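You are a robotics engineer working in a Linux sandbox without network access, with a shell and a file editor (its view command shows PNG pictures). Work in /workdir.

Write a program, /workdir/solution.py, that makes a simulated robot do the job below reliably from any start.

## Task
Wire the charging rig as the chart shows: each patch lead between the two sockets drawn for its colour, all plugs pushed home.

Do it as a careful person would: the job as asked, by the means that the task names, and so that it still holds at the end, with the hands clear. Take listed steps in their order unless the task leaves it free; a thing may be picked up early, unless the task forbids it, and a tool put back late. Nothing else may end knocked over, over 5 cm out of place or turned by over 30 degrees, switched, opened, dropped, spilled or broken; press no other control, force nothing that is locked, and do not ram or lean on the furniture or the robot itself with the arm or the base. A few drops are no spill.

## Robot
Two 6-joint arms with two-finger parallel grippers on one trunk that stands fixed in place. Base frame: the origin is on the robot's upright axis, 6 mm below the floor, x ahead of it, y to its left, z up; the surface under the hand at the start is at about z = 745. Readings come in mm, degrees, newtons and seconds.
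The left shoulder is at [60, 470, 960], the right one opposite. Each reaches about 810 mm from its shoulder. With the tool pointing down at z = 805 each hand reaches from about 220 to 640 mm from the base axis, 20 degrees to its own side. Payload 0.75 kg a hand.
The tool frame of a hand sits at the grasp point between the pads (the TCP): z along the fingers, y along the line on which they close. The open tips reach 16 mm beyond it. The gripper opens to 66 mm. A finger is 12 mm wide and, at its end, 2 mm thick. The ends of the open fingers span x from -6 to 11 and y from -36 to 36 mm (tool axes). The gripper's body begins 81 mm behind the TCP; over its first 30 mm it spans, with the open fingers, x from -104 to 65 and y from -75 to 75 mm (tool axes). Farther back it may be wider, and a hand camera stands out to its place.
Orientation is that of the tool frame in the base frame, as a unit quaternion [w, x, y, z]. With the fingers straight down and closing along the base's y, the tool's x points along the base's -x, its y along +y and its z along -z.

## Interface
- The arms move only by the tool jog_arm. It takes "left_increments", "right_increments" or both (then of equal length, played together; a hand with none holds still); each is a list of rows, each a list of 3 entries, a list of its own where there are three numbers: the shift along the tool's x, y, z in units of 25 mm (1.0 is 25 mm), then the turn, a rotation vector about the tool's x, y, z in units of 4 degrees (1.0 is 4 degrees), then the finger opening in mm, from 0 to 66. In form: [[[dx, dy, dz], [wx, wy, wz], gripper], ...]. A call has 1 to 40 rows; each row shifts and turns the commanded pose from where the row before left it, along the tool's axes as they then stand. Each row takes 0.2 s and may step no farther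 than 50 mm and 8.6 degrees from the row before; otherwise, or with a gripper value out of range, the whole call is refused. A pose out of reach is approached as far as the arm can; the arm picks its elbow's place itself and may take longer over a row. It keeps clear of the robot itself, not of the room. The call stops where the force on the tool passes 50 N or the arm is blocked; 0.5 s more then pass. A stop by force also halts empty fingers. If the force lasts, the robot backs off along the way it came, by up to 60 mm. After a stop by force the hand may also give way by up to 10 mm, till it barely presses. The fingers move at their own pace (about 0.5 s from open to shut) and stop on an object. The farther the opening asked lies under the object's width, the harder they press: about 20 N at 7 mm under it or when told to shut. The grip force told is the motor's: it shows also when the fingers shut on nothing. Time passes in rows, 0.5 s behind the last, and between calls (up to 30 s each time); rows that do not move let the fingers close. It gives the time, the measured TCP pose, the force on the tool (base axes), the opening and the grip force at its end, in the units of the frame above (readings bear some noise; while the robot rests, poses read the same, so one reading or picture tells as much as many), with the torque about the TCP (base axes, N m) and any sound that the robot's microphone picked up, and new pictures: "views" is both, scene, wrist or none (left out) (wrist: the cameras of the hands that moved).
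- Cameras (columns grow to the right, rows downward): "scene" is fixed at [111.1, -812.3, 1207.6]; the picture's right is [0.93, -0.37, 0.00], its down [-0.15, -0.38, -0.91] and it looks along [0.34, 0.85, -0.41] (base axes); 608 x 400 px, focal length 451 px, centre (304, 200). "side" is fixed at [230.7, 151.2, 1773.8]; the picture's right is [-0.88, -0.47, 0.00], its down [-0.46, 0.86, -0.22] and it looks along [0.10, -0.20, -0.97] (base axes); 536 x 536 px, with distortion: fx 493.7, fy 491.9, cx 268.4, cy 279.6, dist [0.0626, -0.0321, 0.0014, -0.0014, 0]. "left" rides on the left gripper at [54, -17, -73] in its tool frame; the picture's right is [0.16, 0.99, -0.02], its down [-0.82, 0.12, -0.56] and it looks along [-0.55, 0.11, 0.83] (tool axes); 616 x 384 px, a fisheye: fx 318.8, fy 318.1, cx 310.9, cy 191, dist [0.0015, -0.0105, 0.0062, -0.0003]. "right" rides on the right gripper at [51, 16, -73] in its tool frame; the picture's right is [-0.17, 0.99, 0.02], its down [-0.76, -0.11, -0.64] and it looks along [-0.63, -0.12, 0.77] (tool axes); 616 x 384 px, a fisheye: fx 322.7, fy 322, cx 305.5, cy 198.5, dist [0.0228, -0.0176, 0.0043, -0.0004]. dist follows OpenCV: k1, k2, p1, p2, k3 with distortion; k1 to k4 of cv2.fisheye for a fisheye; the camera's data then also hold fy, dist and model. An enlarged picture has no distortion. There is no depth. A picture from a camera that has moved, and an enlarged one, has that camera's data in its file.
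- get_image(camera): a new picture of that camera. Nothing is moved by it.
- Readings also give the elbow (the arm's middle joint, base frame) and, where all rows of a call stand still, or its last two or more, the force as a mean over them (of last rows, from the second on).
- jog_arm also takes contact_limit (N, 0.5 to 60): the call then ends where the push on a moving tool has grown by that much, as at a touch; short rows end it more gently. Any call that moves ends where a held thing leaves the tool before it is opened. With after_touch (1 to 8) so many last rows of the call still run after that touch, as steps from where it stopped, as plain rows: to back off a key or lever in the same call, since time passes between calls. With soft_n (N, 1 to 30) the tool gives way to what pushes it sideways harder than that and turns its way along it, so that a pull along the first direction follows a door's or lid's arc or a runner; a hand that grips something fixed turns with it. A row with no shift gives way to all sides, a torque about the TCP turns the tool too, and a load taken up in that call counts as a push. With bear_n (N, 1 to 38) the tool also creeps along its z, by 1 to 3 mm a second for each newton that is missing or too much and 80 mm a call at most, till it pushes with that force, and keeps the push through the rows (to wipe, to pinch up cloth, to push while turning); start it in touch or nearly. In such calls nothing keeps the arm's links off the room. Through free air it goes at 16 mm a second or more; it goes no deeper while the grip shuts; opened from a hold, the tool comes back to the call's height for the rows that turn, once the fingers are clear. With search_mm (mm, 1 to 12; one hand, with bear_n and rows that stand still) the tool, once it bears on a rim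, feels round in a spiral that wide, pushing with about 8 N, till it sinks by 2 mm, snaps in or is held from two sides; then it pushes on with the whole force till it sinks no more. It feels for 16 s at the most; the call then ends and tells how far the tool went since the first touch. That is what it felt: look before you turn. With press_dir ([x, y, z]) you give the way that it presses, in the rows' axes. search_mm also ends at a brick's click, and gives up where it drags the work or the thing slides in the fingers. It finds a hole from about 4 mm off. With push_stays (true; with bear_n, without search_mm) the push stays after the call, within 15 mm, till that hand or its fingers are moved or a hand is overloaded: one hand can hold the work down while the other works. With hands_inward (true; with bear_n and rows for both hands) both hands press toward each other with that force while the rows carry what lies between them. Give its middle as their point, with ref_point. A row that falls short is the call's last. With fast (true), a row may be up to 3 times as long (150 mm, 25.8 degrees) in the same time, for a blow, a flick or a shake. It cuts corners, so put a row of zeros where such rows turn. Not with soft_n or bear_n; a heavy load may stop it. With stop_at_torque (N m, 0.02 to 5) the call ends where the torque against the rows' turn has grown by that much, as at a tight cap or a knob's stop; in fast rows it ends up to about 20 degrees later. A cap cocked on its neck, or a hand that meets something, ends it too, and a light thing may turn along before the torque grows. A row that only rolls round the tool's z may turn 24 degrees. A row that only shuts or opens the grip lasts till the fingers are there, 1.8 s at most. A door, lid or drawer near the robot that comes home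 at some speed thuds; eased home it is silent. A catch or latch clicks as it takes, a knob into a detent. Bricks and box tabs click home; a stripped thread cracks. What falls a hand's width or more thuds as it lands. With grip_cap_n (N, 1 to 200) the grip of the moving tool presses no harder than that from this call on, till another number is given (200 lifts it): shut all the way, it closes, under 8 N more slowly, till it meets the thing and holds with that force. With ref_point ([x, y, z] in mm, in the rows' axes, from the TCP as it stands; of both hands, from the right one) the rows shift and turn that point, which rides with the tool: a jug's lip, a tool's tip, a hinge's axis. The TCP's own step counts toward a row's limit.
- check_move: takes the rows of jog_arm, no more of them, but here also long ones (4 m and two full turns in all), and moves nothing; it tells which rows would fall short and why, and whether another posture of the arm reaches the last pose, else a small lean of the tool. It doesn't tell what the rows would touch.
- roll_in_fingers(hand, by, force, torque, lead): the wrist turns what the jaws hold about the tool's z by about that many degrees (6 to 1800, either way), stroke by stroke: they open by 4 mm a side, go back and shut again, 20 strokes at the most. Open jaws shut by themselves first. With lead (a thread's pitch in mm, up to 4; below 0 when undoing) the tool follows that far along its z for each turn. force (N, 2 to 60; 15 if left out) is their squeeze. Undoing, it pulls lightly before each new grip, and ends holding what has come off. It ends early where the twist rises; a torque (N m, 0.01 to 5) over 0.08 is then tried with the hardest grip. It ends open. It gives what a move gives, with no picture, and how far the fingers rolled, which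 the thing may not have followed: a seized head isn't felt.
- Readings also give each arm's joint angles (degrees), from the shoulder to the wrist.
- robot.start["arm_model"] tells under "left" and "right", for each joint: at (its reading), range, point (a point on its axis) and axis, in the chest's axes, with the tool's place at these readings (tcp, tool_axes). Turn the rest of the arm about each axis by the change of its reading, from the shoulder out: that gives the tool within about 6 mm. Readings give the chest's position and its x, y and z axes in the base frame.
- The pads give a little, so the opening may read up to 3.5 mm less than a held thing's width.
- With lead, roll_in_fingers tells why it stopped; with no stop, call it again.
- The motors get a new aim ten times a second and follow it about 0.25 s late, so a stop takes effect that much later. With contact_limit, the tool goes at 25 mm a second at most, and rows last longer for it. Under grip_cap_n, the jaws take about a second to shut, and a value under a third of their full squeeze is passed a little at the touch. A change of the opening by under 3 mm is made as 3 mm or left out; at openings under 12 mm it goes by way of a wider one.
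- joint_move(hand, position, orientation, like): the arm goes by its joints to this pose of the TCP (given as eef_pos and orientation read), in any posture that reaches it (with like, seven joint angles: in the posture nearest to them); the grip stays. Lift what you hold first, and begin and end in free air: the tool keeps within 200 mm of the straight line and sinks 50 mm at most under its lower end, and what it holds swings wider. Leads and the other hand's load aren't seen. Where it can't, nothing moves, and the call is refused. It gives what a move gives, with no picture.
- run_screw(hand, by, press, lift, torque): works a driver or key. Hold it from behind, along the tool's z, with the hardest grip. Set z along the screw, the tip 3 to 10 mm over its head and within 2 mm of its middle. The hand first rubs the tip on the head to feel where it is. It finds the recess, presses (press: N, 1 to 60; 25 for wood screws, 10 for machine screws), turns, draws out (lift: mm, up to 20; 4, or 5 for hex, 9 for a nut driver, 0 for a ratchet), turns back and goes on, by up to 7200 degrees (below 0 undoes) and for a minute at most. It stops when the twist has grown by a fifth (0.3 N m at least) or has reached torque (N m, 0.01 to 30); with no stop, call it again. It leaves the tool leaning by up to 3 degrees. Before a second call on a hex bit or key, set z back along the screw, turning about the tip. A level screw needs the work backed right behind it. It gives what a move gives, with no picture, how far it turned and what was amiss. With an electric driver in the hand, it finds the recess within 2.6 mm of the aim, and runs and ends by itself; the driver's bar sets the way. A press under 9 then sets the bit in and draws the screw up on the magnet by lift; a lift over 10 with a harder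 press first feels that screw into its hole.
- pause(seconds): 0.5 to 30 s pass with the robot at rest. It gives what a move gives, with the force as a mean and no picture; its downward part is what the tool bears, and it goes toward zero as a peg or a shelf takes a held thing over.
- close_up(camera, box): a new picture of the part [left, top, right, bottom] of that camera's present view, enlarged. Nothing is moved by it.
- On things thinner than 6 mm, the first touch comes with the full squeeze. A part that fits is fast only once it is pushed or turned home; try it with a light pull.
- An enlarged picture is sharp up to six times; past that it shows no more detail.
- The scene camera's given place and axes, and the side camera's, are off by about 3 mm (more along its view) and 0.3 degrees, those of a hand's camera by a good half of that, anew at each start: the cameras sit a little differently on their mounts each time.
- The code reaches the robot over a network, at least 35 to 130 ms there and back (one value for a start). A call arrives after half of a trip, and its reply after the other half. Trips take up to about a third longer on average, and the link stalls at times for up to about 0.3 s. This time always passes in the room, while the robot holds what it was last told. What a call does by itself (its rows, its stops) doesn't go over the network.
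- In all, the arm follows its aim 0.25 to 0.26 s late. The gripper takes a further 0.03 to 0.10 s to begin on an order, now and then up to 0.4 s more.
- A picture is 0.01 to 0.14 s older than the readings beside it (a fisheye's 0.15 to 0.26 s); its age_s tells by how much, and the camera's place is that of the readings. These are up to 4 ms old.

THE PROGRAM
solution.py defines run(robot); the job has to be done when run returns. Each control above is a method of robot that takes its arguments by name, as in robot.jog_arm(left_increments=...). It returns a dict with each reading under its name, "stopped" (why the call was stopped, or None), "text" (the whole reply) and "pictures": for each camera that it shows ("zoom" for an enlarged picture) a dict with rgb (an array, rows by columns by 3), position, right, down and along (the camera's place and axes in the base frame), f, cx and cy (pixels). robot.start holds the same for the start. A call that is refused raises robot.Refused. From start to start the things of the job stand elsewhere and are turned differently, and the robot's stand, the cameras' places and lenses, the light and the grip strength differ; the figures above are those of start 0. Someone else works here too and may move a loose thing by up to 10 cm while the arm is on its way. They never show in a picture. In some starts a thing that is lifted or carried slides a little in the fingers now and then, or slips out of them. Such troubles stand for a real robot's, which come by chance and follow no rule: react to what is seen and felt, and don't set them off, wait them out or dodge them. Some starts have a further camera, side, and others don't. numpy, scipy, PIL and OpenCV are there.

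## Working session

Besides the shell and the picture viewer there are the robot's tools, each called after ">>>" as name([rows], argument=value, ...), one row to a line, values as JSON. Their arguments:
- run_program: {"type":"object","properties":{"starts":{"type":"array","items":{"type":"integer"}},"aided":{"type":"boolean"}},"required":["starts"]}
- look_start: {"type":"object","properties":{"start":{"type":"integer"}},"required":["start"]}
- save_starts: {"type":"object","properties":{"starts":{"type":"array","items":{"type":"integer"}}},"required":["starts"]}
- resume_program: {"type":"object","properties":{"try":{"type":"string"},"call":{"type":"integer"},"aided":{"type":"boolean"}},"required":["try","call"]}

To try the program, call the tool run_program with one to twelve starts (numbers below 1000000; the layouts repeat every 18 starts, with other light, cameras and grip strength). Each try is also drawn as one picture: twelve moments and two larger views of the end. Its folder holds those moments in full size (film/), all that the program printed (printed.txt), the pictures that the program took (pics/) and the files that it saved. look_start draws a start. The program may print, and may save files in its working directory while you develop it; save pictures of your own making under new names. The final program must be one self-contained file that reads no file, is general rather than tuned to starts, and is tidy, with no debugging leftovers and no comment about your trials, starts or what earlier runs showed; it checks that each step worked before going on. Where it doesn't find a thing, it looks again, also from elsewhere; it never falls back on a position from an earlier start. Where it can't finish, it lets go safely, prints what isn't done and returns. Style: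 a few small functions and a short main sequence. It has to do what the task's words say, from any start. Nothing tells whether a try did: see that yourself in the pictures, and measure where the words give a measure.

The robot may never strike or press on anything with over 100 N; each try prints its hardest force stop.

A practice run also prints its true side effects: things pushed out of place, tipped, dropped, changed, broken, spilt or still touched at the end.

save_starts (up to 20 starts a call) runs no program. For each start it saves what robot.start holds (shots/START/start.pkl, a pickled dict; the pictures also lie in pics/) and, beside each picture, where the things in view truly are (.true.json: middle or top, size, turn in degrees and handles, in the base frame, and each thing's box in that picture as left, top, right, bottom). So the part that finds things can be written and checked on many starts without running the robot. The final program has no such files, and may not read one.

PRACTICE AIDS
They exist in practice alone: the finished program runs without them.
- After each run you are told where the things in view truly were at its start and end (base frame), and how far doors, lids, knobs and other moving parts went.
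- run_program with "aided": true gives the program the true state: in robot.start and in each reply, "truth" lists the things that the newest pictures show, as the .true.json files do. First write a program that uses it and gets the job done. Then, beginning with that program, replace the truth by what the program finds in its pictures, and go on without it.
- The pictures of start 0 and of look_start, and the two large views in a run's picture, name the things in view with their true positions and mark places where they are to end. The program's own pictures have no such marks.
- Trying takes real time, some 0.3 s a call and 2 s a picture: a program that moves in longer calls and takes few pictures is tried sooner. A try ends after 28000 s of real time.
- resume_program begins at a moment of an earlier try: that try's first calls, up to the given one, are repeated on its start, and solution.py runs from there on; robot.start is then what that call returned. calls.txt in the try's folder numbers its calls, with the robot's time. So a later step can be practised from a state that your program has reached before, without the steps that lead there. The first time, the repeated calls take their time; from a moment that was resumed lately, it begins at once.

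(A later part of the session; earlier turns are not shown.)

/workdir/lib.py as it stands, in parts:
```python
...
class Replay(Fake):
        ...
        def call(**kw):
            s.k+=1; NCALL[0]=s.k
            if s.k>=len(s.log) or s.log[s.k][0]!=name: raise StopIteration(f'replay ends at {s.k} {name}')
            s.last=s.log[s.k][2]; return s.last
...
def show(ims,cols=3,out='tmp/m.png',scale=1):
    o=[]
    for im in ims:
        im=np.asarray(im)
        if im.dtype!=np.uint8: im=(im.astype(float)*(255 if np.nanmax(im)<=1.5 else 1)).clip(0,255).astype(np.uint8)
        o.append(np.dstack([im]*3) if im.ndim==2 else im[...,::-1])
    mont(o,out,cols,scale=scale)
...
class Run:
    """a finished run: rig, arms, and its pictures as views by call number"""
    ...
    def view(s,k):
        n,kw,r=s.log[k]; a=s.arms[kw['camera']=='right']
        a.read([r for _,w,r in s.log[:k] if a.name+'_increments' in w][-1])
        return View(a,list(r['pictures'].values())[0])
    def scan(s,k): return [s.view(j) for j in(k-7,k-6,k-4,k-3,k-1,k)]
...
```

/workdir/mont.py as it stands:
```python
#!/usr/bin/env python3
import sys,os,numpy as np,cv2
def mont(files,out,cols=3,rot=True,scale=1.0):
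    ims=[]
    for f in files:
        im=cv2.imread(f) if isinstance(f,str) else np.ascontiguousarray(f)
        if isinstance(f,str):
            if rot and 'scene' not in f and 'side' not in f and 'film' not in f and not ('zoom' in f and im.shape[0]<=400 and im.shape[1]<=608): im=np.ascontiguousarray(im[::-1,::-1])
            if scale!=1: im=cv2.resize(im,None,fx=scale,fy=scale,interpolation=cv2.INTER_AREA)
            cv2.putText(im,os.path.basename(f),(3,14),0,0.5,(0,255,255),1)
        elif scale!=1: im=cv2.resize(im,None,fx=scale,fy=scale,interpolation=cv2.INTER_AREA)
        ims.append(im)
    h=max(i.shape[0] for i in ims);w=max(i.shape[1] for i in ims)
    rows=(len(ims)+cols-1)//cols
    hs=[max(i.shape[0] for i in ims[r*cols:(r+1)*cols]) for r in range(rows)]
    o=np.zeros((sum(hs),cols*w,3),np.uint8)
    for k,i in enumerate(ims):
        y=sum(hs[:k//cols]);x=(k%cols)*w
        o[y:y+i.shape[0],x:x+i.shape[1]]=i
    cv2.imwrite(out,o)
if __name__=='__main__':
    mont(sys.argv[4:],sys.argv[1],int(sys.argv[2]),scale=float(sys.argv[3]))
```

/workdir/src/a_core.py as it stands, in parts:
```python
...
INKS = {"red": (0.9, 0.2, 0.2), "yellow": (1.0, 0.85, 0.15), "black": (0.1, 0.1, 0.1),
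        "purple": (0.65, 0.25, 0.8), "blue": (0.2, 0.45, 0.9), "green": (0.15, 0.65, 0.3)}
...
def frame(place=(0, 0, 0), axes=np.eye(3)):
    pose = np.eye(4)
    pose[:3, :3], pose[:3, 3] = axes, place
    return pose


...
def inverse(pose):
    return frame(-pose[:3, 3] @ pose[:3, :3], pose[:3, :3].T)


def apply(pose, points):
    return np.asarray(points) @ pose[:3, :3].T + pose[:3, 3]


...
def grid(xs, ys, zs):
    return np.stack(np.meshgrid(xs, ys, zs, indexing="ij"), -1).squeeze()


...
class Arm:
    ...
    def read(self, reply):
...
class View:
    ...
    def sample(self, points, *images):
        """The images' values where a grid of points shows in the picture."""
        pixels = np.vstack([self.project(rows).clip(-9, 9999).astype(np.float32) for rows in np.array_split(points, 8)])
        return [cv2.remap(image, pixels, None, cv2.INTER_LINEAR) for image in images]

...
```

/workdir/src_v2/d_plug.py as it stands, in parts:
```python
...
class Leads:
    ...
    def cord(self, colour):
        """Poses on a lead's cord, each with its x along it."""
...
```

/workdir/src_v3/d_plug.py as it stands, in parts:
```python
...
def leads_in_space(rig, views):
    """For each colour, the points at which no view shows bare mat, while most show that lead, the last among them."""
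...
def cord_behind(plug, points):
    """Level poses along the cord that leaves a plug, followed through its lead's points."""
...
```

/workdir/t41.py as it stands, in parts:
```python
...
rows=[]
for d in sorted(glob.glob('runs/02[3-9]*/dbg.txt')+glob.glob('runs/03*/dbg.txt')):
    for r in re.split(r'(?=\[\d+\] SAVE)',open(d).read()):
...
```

>>> run_program(starts=[216,217,223,226,230,231,222,224,229,228,218,232])

```text
start 216: the program ran to its end; ended at 1281 s after 687 calls; force stops 0; side effects: none; picture: runs/031_start216/film.png
truly, at the start (base frame, mm): red patch lead middle [380.0, 96.0, 749.0]; red patch plug middle [471.0, 149.0, 752.0], turned -73.0 degrees; red patch plug middle [480.0, 95.0, 752.0], turned -74.0 degrees; yellow patch lead middle [392.0, 309.0, 748.0]; yellow patch plug middle [497.0, 294.0, 752.0], turned -112.0 degrees; yellow patch plug middle [478.0, 246.0, 752.0], turned -112.0 degrees; purple patch lead middle [338.0, -138.0, 748.0]; purple patch plug middle [439.0, -121.0, 752.0], turned -95.0 degrees; purple patch plug middle [434.0, -173.0, 752.0], turned -95.0 degrees; black patch lead middle [360.0, 9.0, 749.0]; black patch plug middle [458.0, -29.0, 752.0], turned -124.0 degrees; black patch plug middle [430.0, -74.0, 752.0], turned -127.0 degrees; blue patch lead middle [280.0, -362.0, 749.0]; blue patch plug middle [378.0, -331.0, 752.0], turned -87.0 degrees; blue patch plug middle [379.0, -383.0, 752.0], turned -89.0 degrees; green patch lead middle [296.0, -291.0, 748.0]
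truly, at the end (base frame, mm): red patch lead middle [426.0, 154.0, 766.0]; red patch plug middle [517.0, 231.0, 790.0], turned -94.0 degrees; red patch plug middle [509.0, 119.0, 790.0], turned -94.0 degrees; yellow patch lead middle [412.0, 95.0, 768.0]; yellow patch plug middle [514.0, 189.0, 790.0], turned -94.0 degrees; yellow patch plug middle [499.0, -11.0, 790.0], turned -94.0 degrees; purple patch lead middle [397.0, -108.0, 772.0]; purple patch plug middle [496.0, -59.0, 790.0], turned -94.0 degrees; purple patch plug middle [488.0, -171.0, 790.0], turned -94.0 degrees; black patch lead middle [420.0, 7.0, 768.0]; black patch plug middle [505.0, 62.0, 790.0], turned -94.0 degrees; black patch plug middle [491.0, -126.0, 790.0], turned -94.0 degrees; blue patch lead middle [392.0, -281.0, 768.0]; blue patch plug middle [485.0, -215.0, 790.0], turned -94.0 degrees; blue patch plug middle [476.0, -326.0, 790.0], turned -94.0 degrees; green patch lead middle [388.0, -299.0, 768.0]

start 217: the program ran to its end; ended at 1309 s after 730 calls; force stops 0; side effects: none; picture: runs/031_start217/film.png
truly, at the start (base frame, mm): red patch lead middle [348.0, 339.0, 745.0]; red patch plug middle [445.0, 314.0, 748.0], turned -121.0 degrees; red patch plug middle [420.0, 268.0, 748.0], turned -119.0 degrees; yellow patch lead middle [437.0, 454.0, 745.0]; yellow patch plug middle [533.0, 500.0, 748.0], turned -82.0 degrees; yellow patch plug middle [540.0, 449.0, 748.0], turned -82.0 degrees; purple patch lead middle [362.0, 62.0, 745.0]; purple patch plug middle [458.0, 93.0, 748.0], turned -87.0 degrees; purple patch plug middle [461.0, 41.0, 748.0], turned -87.0 degrees; black patch lead middle [387.0, 278.0, 746.0]; black patch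 plug middle [489.0, 251.0, 748.0], turned -120.0 degrees; black patch plug middle [463.0, 206.0, 748.0], turned -120.0 degrees; blue patch lead middle [355.0, -144.0, 745.0]; blue patch plug middle [444.0, -191.0, 748.0], turned -133.0 degrees; blue patch plug middle [408.0, -229.0, 748.0], turned -133.0 degrees; green patch lead middle [335.0, -54.0, 745.0]
truly, at the end (base frame, mm): red patch lead middle [436.0, 328.0, 766.0]; red patch plug middle [522.0, 409.0, 784.0], turned -93.0 degrees; red patch plug middle [515.0, 296.0, 784.0], turned -94.0 degrees; yellow patch lead middle [420.0, 271.0, 762.0]; yellow patch plug middle [520.0, 370.0, 785.0], turned -94.0 degrees; yellow patch plug middle [506.0, 167.0, 784.0], turned -94.0 degrees; purple patch lead middle [407.0, 71.0, 764.0]; purple patch plug middle [503.0, 122.0, 784.0], turned -94.0 degrees; purple patch plug middle [495.0, 7.0, 784.0], turned -94.0 degrees; black patch lead middle [426.0, 177.0, 768.0]; black patch plug middle [511.0, 244.0, 784.0], turned -94.0 degrees; black patch plug middle [497.0, 49.0, 784.0], turned -95.0 degrees; blue patch lead middle [396.0, -98.0, 766.0]; blue patch plug middle [492.0, -34.0, 784.0], turned -93.0 degrees; blue patch plug middle [484.0, -148.0, 784.0], turned -94.0 degrees; green patch lead middle [396.0, -119.0, 764.0]

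start 223: the program ran to its end; ended at 1148 s after 600 calls; force stops 0; side effects: none; picture: runs/031_start223/film.png
truly, at the start (base frame, mm): red patch lead middle [366.0, 309.0, 744.0]; red patch plug middle [456.0, 354.0, 747.0], turned -78.0 degrees; red patch plug middle [466.0, 303.0, 747.0], turned -78.0 degrees; yellow patch lead middle [263.0, 371.0, 742.0]; yellow patch plug middle [328.0, 452.0, 747.0], turned -54.0 degrees; yellow patch plug middle [359.0, 410.0, 747.0], turned -54.0 degrees; purple patch lead middle [356.0, 42.0, 744.0]; purple patch plug middle [420.0, 118.0, 747.0], turned -55.0 degrees; purple patch plug middle [450.0, 75.0, 747.0], turned -55.0 degrees; black patch lead middle [272.0, 197.0, 742.0]; black patch plug middle [374.0, 176.0, 747.0], turned -116.0 degrees; black patch plug middle [351.0, 129.0, 747.0], turned -116.0 degrees; blue patch lead middle [399.0, -170.0, 744.0]; blue patch plug middle [483.0, -116.0, 747.0], turned -72.0 degrees; blue patch plug middle [499.0, -165.0, 747.0], turned -72.0 degrees; green patch lead middle [408.0, -81.0, 744.0]
truly, at the end (base frame, mm): red patch lead middle [426.0, 371.0, 763.0]; red patch plug middle [513.0, 446.0, 782.0], turned -88.0 degrees; red patch plug middle [517.0, 332.0, 782.0], turned -88.0 degrees; yellow patch lead middle [428.0, 319.0, 765.0]; yellow patch plug middle [515.0, 406.0, 782.0], turned -88.0 degrees; yellow patch plug middle [522.0, 203.0, 782.0], turned -88.0 degrees; purple patch lead middle [434.0, 97.0, 763.0]; purple patch plug middle [524.0, 158.0, 782.0], turned -88.0 degrees; purple patch plug middle [528.0, 43.0, 782.0], turned -88.0 degrees; black patch lead middle [428.0, 181.0, 765.0]; black patch plug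 middle [519.0, 280.0, 782.0], turned -87.0 degrees; black patch plug middle [527.0, 84.0, 782.0], turned -88.0 degrees; blue patch lead middle [439.0, -59.0, 764.0]; blue patch plug middle [530.0, 2.0, 782.0], turned -87.0 degrees; blue patch plug middle [534.0, -113.0, 782.0], turned -88.0 degrees; green patch lead middle [441.0, -101.0, 765.0]

start 226: the program ran to its end; ended at 1113 s after 626 calls; force stops 0; side effects: none; picture: runs/031_start226/film.png
truly, at the start (base frame, mm): red patch lead middle [388.0, 206.0, 747.0]; red patch plug middle [487.0, 224.0, 750.0], turned -94.0 degrees; red patch plug middle [483.0, 172.0, 750.0], turned -94.0 degrees; yellow patch lead middle [356.0, 345.0, 747.0]; yellow patch plug middle [452.0, 305.0, 750.0], turned -127.0 degrees; yellow patch plug middle [421.0, 263.0, 750.0], turned -127.0 degrees; purple patch lead middle [392.0, -51.0, 747.0]; purple patch plug middle [492.0, -50.0, 750.0], turned -105.0 degrees; purple patch plug middle [479.0, -101.0, 750.0], turned -105.0 degrees; black patch lead middle [426.0, 87.0, 747.0]; black patch plug middle [531.0, 92.0, 750.0], turned -102.0 degrees; black patch plug middle [520.0, 41.0, 750.0], turned -102.0 degrees; blue patch lead middle [289.0, -263.0, 747.0]; blue patch plug middle [390.0, -261.0, 750.0], turned -104.0 degrees; blue patch plug middle [377.0, -312.0, 750.0], turned -104.0 degrees; green patch lead middle [373.0, -198.0, 747.0]
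truly, at the end (base frame, mm): red patch lead middle [478.0, 232.0, 766.0]; red patch plug middle [576.0, 282.0, 786.0], turned -97.0 degrees; red patch plug middle [563.0, 170.0, 786.0], turned -97.0 degrees; yellow patch lead middle [466.0, 144.0, 766.0]; yellow patch plug middle [572.0, 243.0, 786.0], turned -97.0 degrees; yellow patch plug middle [547.0, 41.0, 786.0], turned -97.0 degrees; purple patch lead middle [443.0, -50.0, 767.0]; purple patch plug middle [542.0, -4.0, 786.0], turned -97.0 degrees; purple patch plug middle [528.0, -118.0, 786.0], turned -97.0 degrees; black patch lead middle [450.0, 34.0, 767.0]; black patch plug middle [556.0, 117.0, 786.0], turned -97.0 degrees; black patch plug middle [533.0, -76.0, 786.0], turned -98.0 degrees; blue patch lead middle [424.0, -205.0, 767.0]; blue patch plug middle [523.0, -159.0, 786.0], turned -97.0 degrees; blue patch plug middle [509.0, -273.0, 786.0], turned -97.0 degrees; green patch lead middle [419.0, -246.0, 769.0]

start 230: the program ran to its end; ended at 1183 s after 626 calls; force stops 0; side effects: none; picture: runs/031_start230/film.png
truly, at the start (base frame, mm): red patch lead middle [320.0, 261.0, 741.0]; red patch plug middle [422.0, 274.0, 744.0], turned -96.0 degrees; red patch plug middle [414.0, 225.0, 744.0], turned -96.0 degrees; yellow patch lead middle [339.0, 424.0, 741.0]; yellow patch plug middle [438.0, 384.0, 744.0], turned -126.0 degrees; yellow patch plug middle [407.0, 342.0, 744.0], turned -126.0 degrees; purple patch lead middle [359.0, -37.0, 741.0]; purple patch plug middle [447.0, 16.0, 744.0], turned -73.0 degrees; purple patch plug middle [461.0, -33.0, 744.0], turned -73.0 degrees; black patch lead middle [289.0, 175.0, 742.0]; black patch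 plug middle [390.0, 136.0, 744.0], turned -125.0 degrees; black patch plug middle [358.0, 95.0, 744.0], turned -127.0 degrees; blue patch lead middle [321.0, -236.0, 741.0]; blue patch plug middle [423.0, -232.0, 744.0], turned -102.0 degrees; blue patch plug middle [412.0, -283.0, 744.0], turned -102.0 degrees; green patch lead middle [287.0, -107.0, 741.0]
truly, at the end (base frame, mm): red patch lead middle [401.0, 311.0, 763.0]; red patch plug middle [496.0, 374.0, 783.0], turned -91.0 degrees; red patch plug middle [493.0, 262.0, 784.0], turned -92.0 degrees; yellow patch lead middle [406.0, 260.0, 770.0]; yellow patch plug middle [495.0, 331.0, 783.0], turned -92.0 degrees; yellow patch plug middle [489.0, 132.0, 783.0], turned -92.0 degrees; purple patch lead middle [392.0, 30.0, 762.0]; purple patch plug middle [488.0, 82.0, 783.0], turned -92.0 degrees; purple patch plug middle [484.0, -28.0, 783.0], turned -92.0 degrees; black patch lead middle [391.0, 115.0, 762.0]; black patch plug middle [491.0, 204.0, 783.0], turned -92.0 degrees; black patch plug middle [486.0, 17.0, 783.0], turned -92.0 degrees; blue patch lead middle [389.0, -142.0, 764.0]; blue patch plug middle [483.0, -74.0, 783.0], turned -91.0 degrees; blue patch plug middle [480.0, -184.0, 783.0], turned -92.0 degrees; green patch lead middle [389.0, -165.0, 762.0]

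start 231: the program ran to its end; ended at 1070 s after 594 calls; force stops 0; side effects: none; picture: runs/031_start231/film.png
truly, at the start (base frame, mm): red patch lead middle [423.0, 160.0, 739.0]; red patch plug middle [521.0, 188.0, 743.0], turned -89.0 degrees; red patch plug middle [522.0, 136.0, 743.0], turned -89.0 degrees; yellow patch lead middle [404.0, 361.0, 739.0]; yellow patch plug middle [507.0, 334.0, 743.0], turned -119.0 degrees; yellow patch plug middle [482.0, 288.0, 743.0], turned -119.0 degrees; purple patch lead middle [399.0, -19.0, 739.0]; purple patch plug middle [497.0, 7.0, 743.0], turned -90.0 degrees; purple patch plug middle [498.0, -45.0, 743.0], turned -90.0 degrees; black patch lead middle [324.0, 90.0, 739.0]; black patch plug middle [430.0, 91.0, 743.0], turned -104.0 degrees; black patch plug middle [418.0, 40.0, 743.0], turned -104.0 degrees; blue patch lead middle [349.0, -251.0, 739.0]; blue patch plug middle [448.0, -267.0, 743.0], turned -114.0 degrees; blue patch plug middle [429.0, -314.0, 743.0], turned -114.0 degrees; green patch lead middle [355.0, -199.0, 741.0]
truly, at the end (base frame, mm): red patch lead middle [463.0, 246.0, 761.0]; red patch plug middle [557.0, 313.0, 781.0], turned -92.0 degrees; red patch plug middle [552.0, 200.0, 781.0], turned -92.0 degrees; yellow patch lead middle [460.0, 192.0, 763.0]; yellow patch plug middle [555.0, 271.0, 781.0], turned -93.0 degrees; yellow patch plug middle [546.0, 71.0, 781.0], turned -93.0 degrees; purple patch lead middle [447.0, -29.0, 764.0]; purple patch plug middle [544.0, 22.0, 781.0], turned -92.0 degrees; purple patch plug middle [539.0, -89.0, 781.0], turned -93.0 degrees; black patch lead middle [447.0, 54.0, 765.0]; black patch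 plug middle [550.0, 144.0, 781.0], turned -92.0 degrees; black patch plug middle [541.0, -45.0, 781.0], turned -93.0 degrees; blue patch lead middle [440.0, -185.0, 762.0]; blue patch plug middle [537.0, -134.0, 781.0], turned -92.0 degrees; blue patch plug middle [532.0, -245.0, 781.0], turned -93.0 degrees; green patch lead middle [438.0, -230.0, 764.0]

start 222: the program ran to its end; ended at 1269 s after 662 calls; force stops 0; side effects: none; picture: runs/031_start222/film.png
truly, at the start (base frame, mm): red patch lead middle [324.0, 104.0, 744.0]; red patch plug middle [407.0, 164.0, 747.0], turned -68.0 degrees; red patch plug middle [425.0, 115.0, 747.0], turned -68.0 degrees; yellow patch lead middle [375.0, 255.0, 744.0]; yellow patch plug middle [480.0, 262.0, 747.0], turned -100.0 degrees; yellow patch plug middle [471.0, 211.0, 747.0], turned -100.0 degrees; purple patch lead middle [434.0, -88.0, 744.0]; purple patch plug middle [535.0, -73.0, 747.0], turned -96.0 degrees; purple patch plug middle [529.0, -125.0, 747.0], turned -96.0 degrees; black patch lead middle [351.0, 45.0, 744.0]; black patch plug middle [458.0, 51.0, 747.0], turned -101.0 degrees; black patch plug middle [447.0, 0.0, 747.0], turned -101.0 degrees; blue patch lead middle [361.0, -366.0, 744.0]; blue patch plug middle [437.0, -297.0, 747.0], turned -63.0 degrees; blue patch plug middle [460.0, -343.0, 747.0], turned -63.0 degrees; green patch lead middle [439.0, -250.0, 744.0]
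truly, at the end (base frame, mm): red patch lead middle [467.0, 204.0, 764.0]; red patch plug middle [558.0, 269.0, 785.0], turned -90.0 degrees; red patch plug middle [557.0, 156.0, 785.0], turned -90.0 degrees; yellow patch lead middle [462.0, 127.0, 765.0]; yellow patch plug middle [557.0, 227.0, 785.0], turned -90.0 degrees; yellow patch plug middle [556.0, 26.0, 785.0], turned -91.0 degrees; purple patch lead middle [462.0, -77.0, 764.0]; purple patch plug middle [556.0, -22.0, 785.0], turned -90.0 degrees; purple patch plug middle [555.0, -134.0, 785.0], turned -91.0 degrees; black patch lead middle [482.0, 44.0, 774.0]; black patch plug middle [557.0, 100.0, 785.0], turned -91.0 degrees; black patch plug middle [555.0, -90.0, 785.0], turned -91.0 degrees; blue patch lead middle [464.0, -244.0, 762.0]; blue patch plug middle [555.0, -178.0, 785.0], turned -90.0 degrees; blue patch plug middle [554.0, -290.0, 785.0], turned -90.0 degrees; green patch lead middle [464.0, -266.0, 764.0]

start 224: the program ran to its end; ended at 1218 s after 655 calls; force stops 0; side effects: none; picture: runs/031_start224/film.png
truly, at the start (base frame, mm): red patch lead middle [340.0, 157.0, 747.0]; red patch plug middle [434.0, 202.0, 749.0], turned -78.0 degrees; red patch plug middle [442.0, 149.0, 749.0], turned -79.0 degrees; yellow patch lead middle [444.0, 318.0, 746.0]; yellow patch plug middle [539.0, 366.0, 749.0], turned -77.0 degrees; yellow patch plug middle [551.0, 315.0, 749.0], turned -77.0 degrees; purple patch lead middle [368.0, -17.0, 746.0]; purple patch plug middle [465.0, -48.0, 749.0], turned -122.0 degrees; purple patch plug middle [437.0, -92.0, 749.0], turned -122.0 degrees; black patch lead middle [383.0, 93.0, 746.0]; black patch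 plug middle [491.0, 94.0, 749.0], turned -104.0 degrees; black patch plug middle [479.0, 43.0, 749.0], turned -103.0 degrees; blue patch lead middle [322.0, -272.0, 747.0]; blue patch plug middle [414.0, -224.0, 750.0], turned -76.0 degrees; blue patch plug middle [425.0, -276.0, 749.0], turned -77.0 degrees; green patch lead middle [390.0, -234.0, 746.0]
truly, at the end (base frame, mm): red patch lead middle [475.0, 258.0, 767.0]; red patch plug middle [575.0, 305.0, 788.0], turned -96.0 degrees; red patch plug middle [562.0, 193.0, 788.0], turned -96.0 degrees; yellow patch lead middle [463.0, 177.0, 770.0]; yellow patch plug middle [570.0, 262.0, 788.0], turned -96.0 degrees; yellow patch plug middle [548.0, 64.0, 788.0], turned -97.0 degrees; purple patch lead middle [442.0, -29.0, 770.0]; purple patch plug middle [542.0, 15.0, 788.0], turned -96.0 degrees; purple patch plug middle [530.0, -95.0, 788.0], turned -96.0 degrees; black patch lead middle [448.0, 54.0, 770.0]; black patch plug middle [556.0, 136.0, 788.0], turned -96.0 degrees; black patch plug middle [535.0, -50.0, 788.0], turned -97.0 degrees; blue patch lead middle [424.0, -184.0, 771.0]; blue patch plug middle [525.0, -140.0, 788.0], turned -96.0 degrees; blue patch plug middle [513.0, -250.0, 788.0], turned -96.0 degrees; green patch lead middle [420.0, -232.0, 769.0]

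start 229: the program ran to its end; ended at 1255 s after 696 calls; force stops 0; side effects: none; picture: runs/031_start229/film.png
truly, at the start (base frame, mm): red patch lead middle [333.0, 237.0, 746.0]; red patch plug middle [426.0, 276.0, 749.0], turned -82.0 degrees; red patch plug middle [433.0, 225.0, 749.0], turned -82.0 degrees; yellow patch lead middle [402.0, 482.0, 746.0]; yellow patch plug middle [500.0, 445.0, 749.0], turned -125.0 degrees; yellow patch plug middle [470.0, 402.0, 749.0], turned -125.0 degrees; purple patch lead middle [343.0, 52.0, 746.0]; purple patch plug middle [444.0, 63.0, 749.0], turned -99.0 degrees; purple patch plug middle [435.0, 12.0, 749.0], turned -99.0 degrees; black patch lead middle [260.0, 91.0, 746.0]; black patch plug middle [356.0, 118.0, 749.0], turned -89.0 degrees; black patch plug middle [367.0, 69.0, 749.0], turned -90.0 degrees; blue patch lead middle [324.0, -221.0, 746.0]; blue patch plug middle [415.0, -178.0, 749.0], turned -79.0 degrees; blue patch plug middle [425.0, -229.0, 749.0], turned -79.0 degrees; green patch lead middle [340.0, -39.0, 746.0]
truly, at the end (base frame, mm): red patch lead middle [403.0, 331.0, 766.0]; red patch plug middle [496.0, 388.0, 786.0], turned -90.0 degrees; red patch plug middle [495.0, 275.0, 786.0], turned -91.0 degrees; yellow patch lead middle [402.0, 248.0, 762.0]; yellow patch plug middle [496.0, 347.0, 786.0], turned -90.0 degrees; yellow patch plug middle [494.0, 145.0, 786.0], turned -91.0 degrees; purple patch lead middle [401.0, 42.0, 765.0]; purple patch plug middle [494.0, 99.0, 786.0], turned -90.0 degrees; purple patch plug middle [493.0, -15.0, 786.0], turned -90.0 degrees; black patch lead middle [400.0, 127.0, 763.0]; black patch plug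 middle [495.0, 221.0, 786.0], turned -90.0 degrees; black patch plug middle [493.0, 27.0, 786.0], turned -91.0 degrees; blue patch lead middle [399.0, -116.0, 767.0]; blue patch plug middle [493.0, -57.0, 786.0], turned -90.0 degrees; blue patch plug middle [492.0, -171.0, 786.0], turned -90.0 degrees; green patch lead middle [406.0, -143.0, 763.0]

start 228: the program ran to its end; ended at 1417 s after 782 calls; force stops 0; side effects: none; picture: runs/031_start228/film.png
truly, at the start (base frame, mm): red patch lead middle [361.0, 145.0, 750.0]; red patch plug middle [424.0, 222.0, 753.0], turned -54.0 degrees; red patch plug middle [455.0, 180.0, 753.0], turned -54.0 degrees; yellow patch lead middle [374.0, 299.0, 750.0]; yellow patch plug middle [472.0, 335.0, 753.0], turned -84.0 degrees; yellow patch plug middle [478.0, 283.0, 753.0], turned -84.0 degrees; purple patch lead middle [351.0, -41.0, 751.0]; purple patch plug middle [448.0, -13.0, 753.0], turned -91.0 degrees; purple patch plug middle [446.0, -61.0, 753.0], turned -83.0 degrees; black patch lead middle [333.0, -23.0, 751.0]; black patch plug middle [386.0, 71.0, 753.0], turned -46.0 degrees; black patch plug middle [419.0, 32.0, 754.0], turned -45.0 degrees; blue patch lead middle [429.0, -293.0, 750.0]; blue patch plug middle [520.0, -252.0, 753.0], turned -81.0 degrees; blue patch plug middle [528.0, -303.0, 753.0], turned -81.0 degrees; green patch lead middle [433.0, -104.0, 750.0]
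truly, at the end (base frame, mm): red patch lead middle [422.0, 251.0, 770.0]; red patch plug middle [508.0, 317.0, 789.0], turned -84.0 degrees; red patch plug middle [520.0, 204.0, 789.0], turned -84.0 degrees; yellow patch lead middle [430.0, 170.0, 769.0]; yellow patch plug middle [512.0, 278.0, 789.0], turned -84.0 degrees; yellow patch plug middle [533.0, 75.0, 789.0], turned -84.0 degrees; purple patch lead middle [452.0, -38.0, 770.0]; purple patch plug middle [538.0, 31.0, 789.0], turned -84.0 degrees; purple patch plug middle [549.0, -84.0, 789.0], turned -84.0 degrees; black patch lead middle [444.0, 43.0, 766.0]; black patch plug middle [525.0, 152.0, 789.0], turned -84.0 degrees; black patch plug middle [545.0, -43.0, 789.0], turned -86.0 degrees; blue patch lead middle [471.0, -200.0, 766.0]; blue patch plug middle [554.0, -125.0, 789.0], turned -84.0 degrees; blue patch plug middle [565.0, -239.0, 789.0], turned -84.0 degrees; green patch lead middle [472.0, -236.0, 773.0]

start 218: the program ran to its end; ended at 1376 s after 772 calls; force stops 0; side effects: none; picture: runs/031_start218/film.png
truly, at the start (base frame, mm): red patch lead middle [330.0, 246.0, 746.0]; red patch plug middle [430.0, 221.0, 749.0], turned -118.0 degrees; red patch plug middle [405.0, 176.0, 749.0], turned -119.0 degrees; yellow patch lead middle [300.0, 326.0, 746.0]; yellow patch plug middle [380.0, 396.0, 749.0], turned -63.0 degrees; yellow patch plug middle [404.0, 349.0, 749.0], turned -63.0 degrees; purple patch lead middle [323.0, -103.0, 745.0]; purple patch plug middle [402.0, -38.0, 749.0], turned -65.0 degrees; purple patch plug middle [424.0, -85.0, 749.0], turned -65.0 degrees; black patch lead middle [320.0, 131.0, 745.0]; black patch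 plug middle [424.0, 108.0, 749.0], turned -117.0 degrees; black patch plug middle [400.0, 61.0, 749.0], turned -117.0 degrees; blue patch lead middle [286.0, -281.0, 767.0]; blue patch plug middle [379.0, -317.0, 750.0], turned 161.0 degrees; blue patch plug middle [366.0, -327.0, 749.0], turned 144.0 degrees; green patch lead middle [313.0, -190.0, 745.0]
truly, at the end (base frame, mm): red patch lead middle [379.0, 230.0, 772.0]; red patch plug middle [442.0, 325.0, 787.0], turned -88.0 degrees; red patch plug middle [444.0, 213.0, 787.0], turned -89.0 degrees; yellow patch lead middle [360.0, 205.0, 768.0]; yellow patch plug middle [443.0, 283.0, 787.0], turned -89.0 degrees; yellow patch plug middle [445.0, 83.0, 787.0], turned -90.0 degrees; purple patch lead middle [352.0, -22.0, 766.0]; purple patch plug middle [445.0, 34.0, 787.0], turned -89.0 degrees; purple patch plug middle [447.0, -77.0, 787.0], turned -90.0 degrees; black patch lead middle [349.0, 61.0, 764.0]; black patch plug middle [444.0, 156.0, 787.0], turned -89.0 degrees; black patch plug middle [446.0, -33.0, 787.0], turned -90.0 degrees; blue patch lead middle [353.0, -178.0, 769.0]; blue patch plug middle [447.0, -122.0, 787.0], turned -89.0 degrees; blue patch plug middle [448.0, -233.0, 787.0], turned -89.0 degrees; green patch lead middle [354.0, -227.0, 767.0]

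start 232: the program ran to its end; ended at 1222 s after 675 calls; force stops 0; side effects: none; picture: runs/031_start232/film.png
truly, at the start (base frame, mm): red patch lead middle [293.0, 187.0, 744.0]; red patch plug middle [362.0, 260.0, 747.0], turned -58.0 degrees; red patch plug middle [389.0, 216.0, 747.0], turned -58.0 degrees; yellow patch lead middle [351.0, 370.0, 744.0]; yellow patch plug middle [435.0, 433.0, 747.0], turned -68.0 degrees; yellow patch plug middle [454.0, 385.0, 747.0], turned -68.0 degrees; purple patch lead middle [370.0, 2.0, 744.0]; purple patch plug middle [470.0, 8.0, 747.0], turned -102.0 degrees; purple patch plug middle [460.0, -43.0, 747.0], turned -102.0 degrees; black patch lead middle [368.0, 154.0, 744.0]; black patch plug middle [472.0, 189.0, 747.0], turned -117.0 degrees; black patch plug middle [448.0, 142.0, 747.0], turned -117.0 degrees; blue patch lead middle [263.0, -164.0, 743.0]; blue patch plug middle [361.0, -141.0, 747.0], turned -92.0 degrees; blue patch plug middle [359.0, -193.0, 748.0], turned -92.0 degrees; green patch lead middle [373.0, -196.0, 744.0]
truly, at the end (base frame, mm): red patch lead middle [397.0, 295.0, 763.0]; red patch plug middle [485.0, 361.0, 784.0], turned -86.0 degrees; yellow patch lead middle [400.0, 214.0, 765.0]; yellow patch plug middle [488.0, 321.0, 783.0], turned -86.0 degrees; yellow patch plug middle [500.0, 118.0, 783.0], turned -87.0 degrees; purple patch lead middle [414.0, 21.0, 765.0]; purple patch plug middle [503.0, 73.0, 783.0], turned -86.0 degrees; purple patch plug middle [510.0, -41.0, 783.0], turned -87.0 degrees; black patch lead middle [415.0, 68.0, 764.0]; black patch plug middle [507.0, 0.0, 783.0], turned -87.0 degrees; blue patch lead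 middle [424.0, -145.0, 765.0]; blue patch plug middle [513.0, -83.0, 783.0], turned -86.0 degrees; blue patch plug middle [520.0, -197.0, 784.0], turned -86.0 degrees; green patch lead middle [428.0, -189.0, 763.0]; green patch plug middle [515.0, -124.0, 783.0], turned -86.0 degrees; green patch plug middle [523.0, -242.0, 783.0], turned -87.0 degrees
```

```bash
cd /workdir && python rep.py 031 | cut -c1-200
```

```text
== 031_start216 
[213] black>3 r RELAY (-25,41,-54) t99 m44 up0,out0 | [228] NOTE pinch right [-79.3   4.2  18.4  15.7 -24.6 150. ] True
[279] blue>8 r RELAY (-98,-264,-2) t99 m41 up0,out0 | [294] NOTE pinch right [-39.2   0.3  10.4   0.1   1.9   3.9] True
[388] green>11 r RELAY (-15,-264,-12) t99 m26 up18,out0 | [403] NOTE pinch right [-46.3   1.1  12.3  -0.2 -14.8  -1.1] True
[500] yellow>4 l (-41,312,-17) t18 m44/46/53 probes1 up6,out0 F22 home -1.5/61 | [526] NOTE hoist
[620] purple>5 r (-52,-52,2) t26 m32/33/40 probes1 up10,out17 F18 home -0.3/52
[659] m home -1.1/47 -1.2/48 -1.1/47 -1.2/48 -0.9/66 -0.7/50 -0.1/44 -0.5/43 -0.6/45 -0.9/47 -0.6/46 -0.9/45
== 031_start217 
[303] black>3 l RELAY (-14,154,-12) t99 m43 up0,out0 | [318] NOTE pinch left [-42.6  -3.1  14.2   1.7 -14.4  12.5] True
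[332] black>3 l RELAY (-39,173,41) t45 m49/50 up0,out27
[404] yellow>4 l RELAY (14,345,11) t99 m49 up0,out40 | [419] NOTE pinch left [-44.4   4.2  15.4 -14.9 -14.9   2.4] True
[432] yellow>1 l RELAY (2,396,27) t99 m45 up0,out0 | [447] NOTE pinch left [-44.6   1.7  15.2 -14.4 -15.4   5.7] True
[501] yellow>1 l (-74,278,56) t22 m40/37/39 probes1 up14,out0 F25 home -0.9/49
[620] blue>8 r (-39,-308,-39) t26 m34/38/38 probes1 up18,out23 F18 home -0.4/56
[702] m home -0.8/47 -0.7/49 -0.8/49 -0.7/46 -0.9/48 -0.6/43 -1.0/49 -1.2/47 -0.9/52 -0.7/47 -0.3/46 -0.7/48
== 031_start218 
[295] m21 | [310] TROUBLE the plug does not show clearly
[310] red>0 l RELAY (-15,195,-29) t99 m44 up0,out0 | [325] NOTE pinch left [-44.3  -4.4  16.5  14.6 -12.   -3.8] True
[454] blue>8 r (-70,-342,-19) t26 m44/42 | [479] TROUBLE something is in the fingers' way
[559] blue>8 r RELAY (-72,-339,-38) t99 m37 up10,out40 | [574] NOTE pinch right [-46.3  -0.   10.4  -0.    0.4  -1.4] True
[627] blue>10 r RELAY (-125,-297,-42) t-20 m44/40 | [644] TROUBLE another lead is in the fingers' way
[644] blue>10 r RELAY (-124,-297,-42) t99 m41 | [662] NOTE pinch right [-50.8  -0.3  12.6  -0.1   2.   -6. ] True | [672] TROUBLE the fingers did not find the cord
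[672] blue>10 r RELAY (-132,-307,-77) t99 m35 | [690] NOTE pinch right [-81.2  -3.3  15.6 -14.7  -1.4  18.9] True | [700] TROUBLE the fingers did not find the cord
[700] blue>10 r (-134,-310,-68) t18 m40/37/35 probes1 up10,out0 F22 home -0.6/47
[744] m home -0.8/47 -0.6/54 -0.6/45 -0.6/45 -0.4/53 -0.4/46 -0.7/52 -0.5/44 -0.4/46 -0.7/45 -0.4/48 -0.3/48
== 031_start222 
[91] purple>7 r (-26,-91,-5) t26 m37/40/42 probes1 up14,out0 F18 home -1.0/43
[211] blue>8 r RELAY (-119,-258,27) t99 m39 up0,out0 | [226] NOTE pinch right [-39.6  -0.5  10.3  -0.    1.   -1.1] True
[403] green>11 r RELAY (-18,-246,-3) t99 m40 up10,out0 | [418] NOTE pinch right [-43.1  -0.1  13.   -0.6 -13.2  -4. ] True
[551] red>0 l (-152,209,64) t26 m42/41/50 probes1 up6,out0 F22 home -0.1/47
[634] m home 0.1/47 -0.8/50 -0.8/48 -1.0/47 -0.9/60 -0.7/56 -0.6/47 -1.3/42 -1.1/40 -0.6/45 -1.0/44 -0.6/48
== 031_start223 
[572] m home -0.4/38 -0.3/52 -0.6/49 -0.5/45 -0.4/53 -0.1/43 -0.2/49 -1.0/49 -1.0/49 -0.4/55 -0.6/48 -0.4/47
== 031_start224 
[406] blue>10 r RELAY (-123,-304,-66) t15 m27/28 up14,out0
[475] red>0 l RELAY (-130,191,21) t15 m42/36 up0,out0
[627] m home -1.3/40 -1.5/47 -0.8/45 -0.5/45 -1.5/53 -1.5/50 -0.4/49 -0.2/42 -0.1/39 -0.6/40 -0.7/43 -0.7/40
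== 031_start226 
[529] red>0 l RELAY (-55,273,32) t25 m46/43 up14,out0
[598] m home -1.0/47 -0.9/49 -0.7/49 -0.6/48 -0.4/55 -0.7/49 -0.5/56 -0.3/42 -0.2/43 -0.2/47 -0.7/45 -0.1/48
== 031_start228 
[248] yellow>1 l RELAY (-34,311,57) t99 m42 up0,out39 | [263] NOTE pinch left [-44.3   2.4  16.8 -14.  -13.7   8. ] True
[432] green>11 r RELAY (-23,-137,-4) t99 m33 up10,out0 | [447] NOTE pinch right [-44.5  -0.7  12.8   0.4 -14.9   3.2] True
[505] green>9 r (-53,-122,45) t26 m37/36/34 probes1 up18,out0 F22 home -0.7/43
[588] black>6 l RELAY (-19,8,-16) t99 m37 | [603] TROUBLE the hand cannot take the lead where it lies
[603] black>6 r RELAY (46,-330,-7) t99 m34 | [618] NOTE pinch right [-74.2   3.5  32.2 -27.7 -18.8 159.4] False | [626] TROUBLE the fingers did not find the cord
[626] black>6 l RELAY (-19,16,-1) t99 m22 | [641] TROUBLE the hand cannot take the lead where it lies
[641] m19 | [656] TROUBLE the plug does not show clearly
[656] m20 | [671] TROUBLE the plug does not show clearly
[671] black>6 l RELAY (-70,22,158) t99 m36 | [686] TROUBLE the hand cannot take the lead where it lies
[686] black>6 l RELAY (-21,9,-17) t99 m45 up6,out38 | [701] NOTE pinch left [-54.8   1.3  11.6  -0.1 -30.3  14.1] True
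[754] m home -0.5/51 -0.3/50 -0.6/51 -0.1/43 -0.7/61 -0.8/53 -0.3/48 -0.7/56 -0.8/52 -0.2/42 -0.8/44 -0.5/44
== 031_start229 
[215] yellow>4 l (-29,310,-35) t32 m45/45/51 probes1 up0,out29 F18 home -0.3/53 | [239] NOTE hoist
[412] green>11 r (-84,-201,-29) t26 m35/36/36/34/35 probes3 up0,out0 F18 home -0.5/42
[501] blue>10 r RELAY (-43,-328,-40) t45 m39/35 up6,out0
[570] green>9 r RELAY (-23,-98,35) t99 m32 up0,out39 | [585] NOTE pinch right [-43.6   3.7  15.6 -15.8 -15.9  -5.6] True
[599] green>9 r RELAY (-14,-175,-2) t99 m38 up0,out26 | [614] NOTE pinch right [-43.8   0.   12.2   0.3 -15.1   2. ] True
[668] m home -0.7/37 -0.6/51 -0.5/49 -0.6/41 -0.7/53 -0.8/47 -0.7/46 -0.9/50 -0.3/43 -0.1/42 -0.2/43 -0.5/41
== 031_start230 
[213] black>6 l (-134,11,-50) t18 m47/38/47 up0,out12 | [240] TROUBLE the plug cannot be put in as it is held
[402] blue>8 r (-56,-305,-9) t26 m30/28/43 probes1 up18,out0 F18 home -0.6/47
[598] m home -1.2/44 -1.0/46 -0.7/48 -0.9/46 -0.8/48 -1.0/43 -0.8/50 -0.5/56 -0.4/47 -0.4/45 -0.3/46 -0.5/48
== 031_start231 
[566] m home -0.5/47 -0.6/47 -0.6/46 -0.5/50 -0.8/55 -2.0/45 0.0/52 -0.5/54 -0.7/45 -0.6/44 -0.8/46 -0.5/47
== 031_start232 
[413] blue>10 r RELAY (-119,-274,-68) t-20 m40/39 | [430] TROUBLE another lead is in the fingers' way
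[430] blue>10 r RELAY (-119,-274,-67) t99 m37/37 up0,out27 | [447] NOTE pinch right [-69.7   0.3   9.5 -15.2  -4.1   8.5] True
[500] red>0 l RELAY (-131,213,28) t99 m42 up6,out40 | [515] NOTE pinch left [-57.8   1.   11.3  -0.    0.2  -8.1] True
[647] m home -0.3/46 -0.6/48 -0.6/48 -0.8/46 -1.1/49 -0.8/44 -0.4/45 -0.2/52 -0.8/44 -0.2/42 -0.0/46 -0.3/43
```

View /workdir/runs/031_start232/film.png

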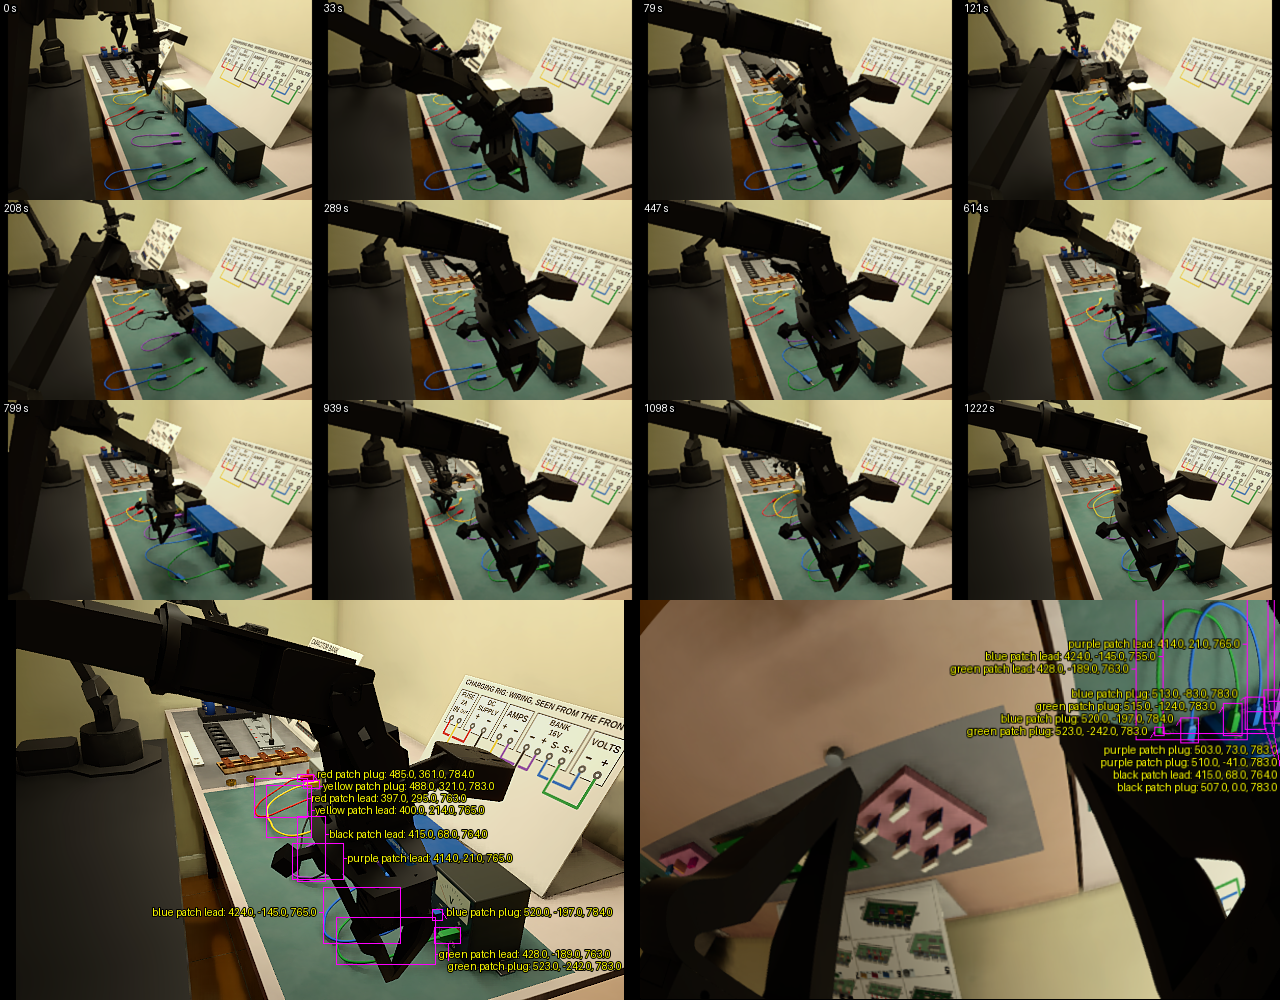

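```bash
cd /workdir && awk '{n=substr($1,2,length($1)-2)+0} n>=588&&n<=720' runs/031_start228/dbg.txt | grep "spot\|fit1" | tr -s ' ' | cut -c1-170; cat > t45.py <<'E'
"""t45.py RUN colour call...: the sighting of a round (call of fit1): top view with cloud and traced cord"""
from lib import *
R=Run(sys.argv[1]); colour=sys.argv[2]; ims=[]; import re
txt=open(R.dir+'/dbg.txt').read()
for k in map(int,sys.argv[3:]):
    sc=max(s for s in R.scans if s<k); V=R.scan(sc)+[R.view(j) for j in R.pics if sc<j<k]
    f=np.array(re.search(r'\[%d\] fit1 \[(.*?)\]'%k,txt).group(1).split(),float)
    plug=R.rig.mat@frame(f[:3],Rotation.from_rotvec(f[3:],degrees=True).as_matrix())
    sp=leads_in_space(R.rig,V); cord=cord_behind(plug,sp[colour]); y=f[1]; s=.6
    area=apply(R.rig.mat,grid(np.arange(40,-230,-s),np.arange(y+110,y-110,-s),[0]))
    im=(np.sqrt(V[-1].sample(area,V[-1].rgb)[0]/255.)*255).astype(np.uint8); im2=np.full_like(im,200)
    px=lambda P:((np.array([40,y+110])-apply(inverse(R.rig.mat),P)[...,:2])/s)[...,::-1].astype(int)
    for c in sp:
        for p in px(sp[c]): cv2.circle(im2,tuple(p),1,[int(255*x) for x in INKS[c]],-1)
    for c in cord: cv2.circle(im2,tuple(px(c[:3,3])),2,(255,255,255),-1); cv2.circle(im,tuple(px(c[:3,3])),1,(255,255,255),-1)
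    cv2.arrowedLine(im2,tuple(px(apply(plug,(-30,0,0)))),tuple(px(plug[:3,3])),(255,128,0),2); cv2.putText(im,str(k),(5,20),0,.6,(255,0,0),2)
    print(k,len(cord),[int(apply(inverse(R.rig.mat),c[:3,3])[2]) for c in cord[:16]])
    ims+=[im,im2]
show(ims,4)
E
python t45.py 031_start228 black 603 618 641 701
```

```text
[597] spot black [-3. 9. -0. 0.78] [-131.97 133.47 55. 0.5 ] [-139.28 -7. -40. 0.46] [ 45. 329. -0. 0.4]
[603] fit1 [-19.1 8.7 0.2 -2.4 0.9 -16.8] 0.37 [ -9.1 -4.3 0.2 -2.4 0.9 -16.8] False 0.00
[612] spot black [ 49.95 -337.22 -5. 0.59] [ -12.62 125.48 -105. 0.39] [ -17. -295.88 120. 0.22] [ -20. 253.88 -120. 0.22]
[618] fit1 [ 46.2 -330.8 29.9 0.1 2.7 -7.9] 0.34 [-2.7 3.1 29.9 -0.3 2.6 7.1] False 26.22
[635] spot black [-3. 16. -0. 0.66] [-35.05 16.78 -5. 0.61] [ -14.62 123.48 -105. 0.48] [ 49.95 -339.22 -5. 0.27]
[641] fit1 [-19.8 16.9 -0.3 -2. 0.1 -1.5] 0.22 [-6.7 0.2 -0.3 -2. 0.2 -6.5] False 0.21
[650] spot black [-134.97 132.47 55. 0.51] [ 45.79 334.43 10. 0.41] [-15.79 209.16 110. 0.29] [ 5.52 133.38 -15. 0.26]
[656] fit1 [-133.2 124.4 0.9 -15.3 -6.9 51.6] 0.19 [ -4.6 -5.1 0.9 -16.2 0.9 -3. ] False 0
[665] spot black [-140.28 -7. -40. 0.53] [-65.72 29. 140. 0.51] [-112.16 11.21 -160. 0.44] [ -12.62 125.48 -105. 0.4 ]
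[671] fit1 [-170.1 -11.7 -4. 24.4 -4.1 -139.8] 0.20 [-0.5 -1.2 -4. 7.1 17.6 13.4] False 0.00
[680] spot black [-67. 17. 180. 0.47] [-136.53 -3.03 -35. 0.35] [ -15.79 127.84 -110. 0.34] [ 57.16 -349.79 -20. 0.21]
[686] fit1 [-70.6 22.4 0.6 -42.2 -0.4 159.6] 0.36 [ 3.6 -5.4 0.6 -0.3 29.4 -15.1] True 8.58
[695] spot black [-3. 9. -0. 0.48] [ -0.48 133.38 -15. 0.39] [ 49. 329. -0. 0.36] [-11.62 203.52 105. 0.31]
[701] fit1 [-21.7 9.3 -5.5 -0.3 15.7 -16.9] 0.45 [-9.1 -1.5 -5.5 -2.4 15.5 -2. ] False 0
603 0 []
618 26 [32, 33, 35, 40, 45, 51, 54, 56, 58, 54, 51, 47, 43, 38, 33, 28]
641 0 []
701 1 [12]
```

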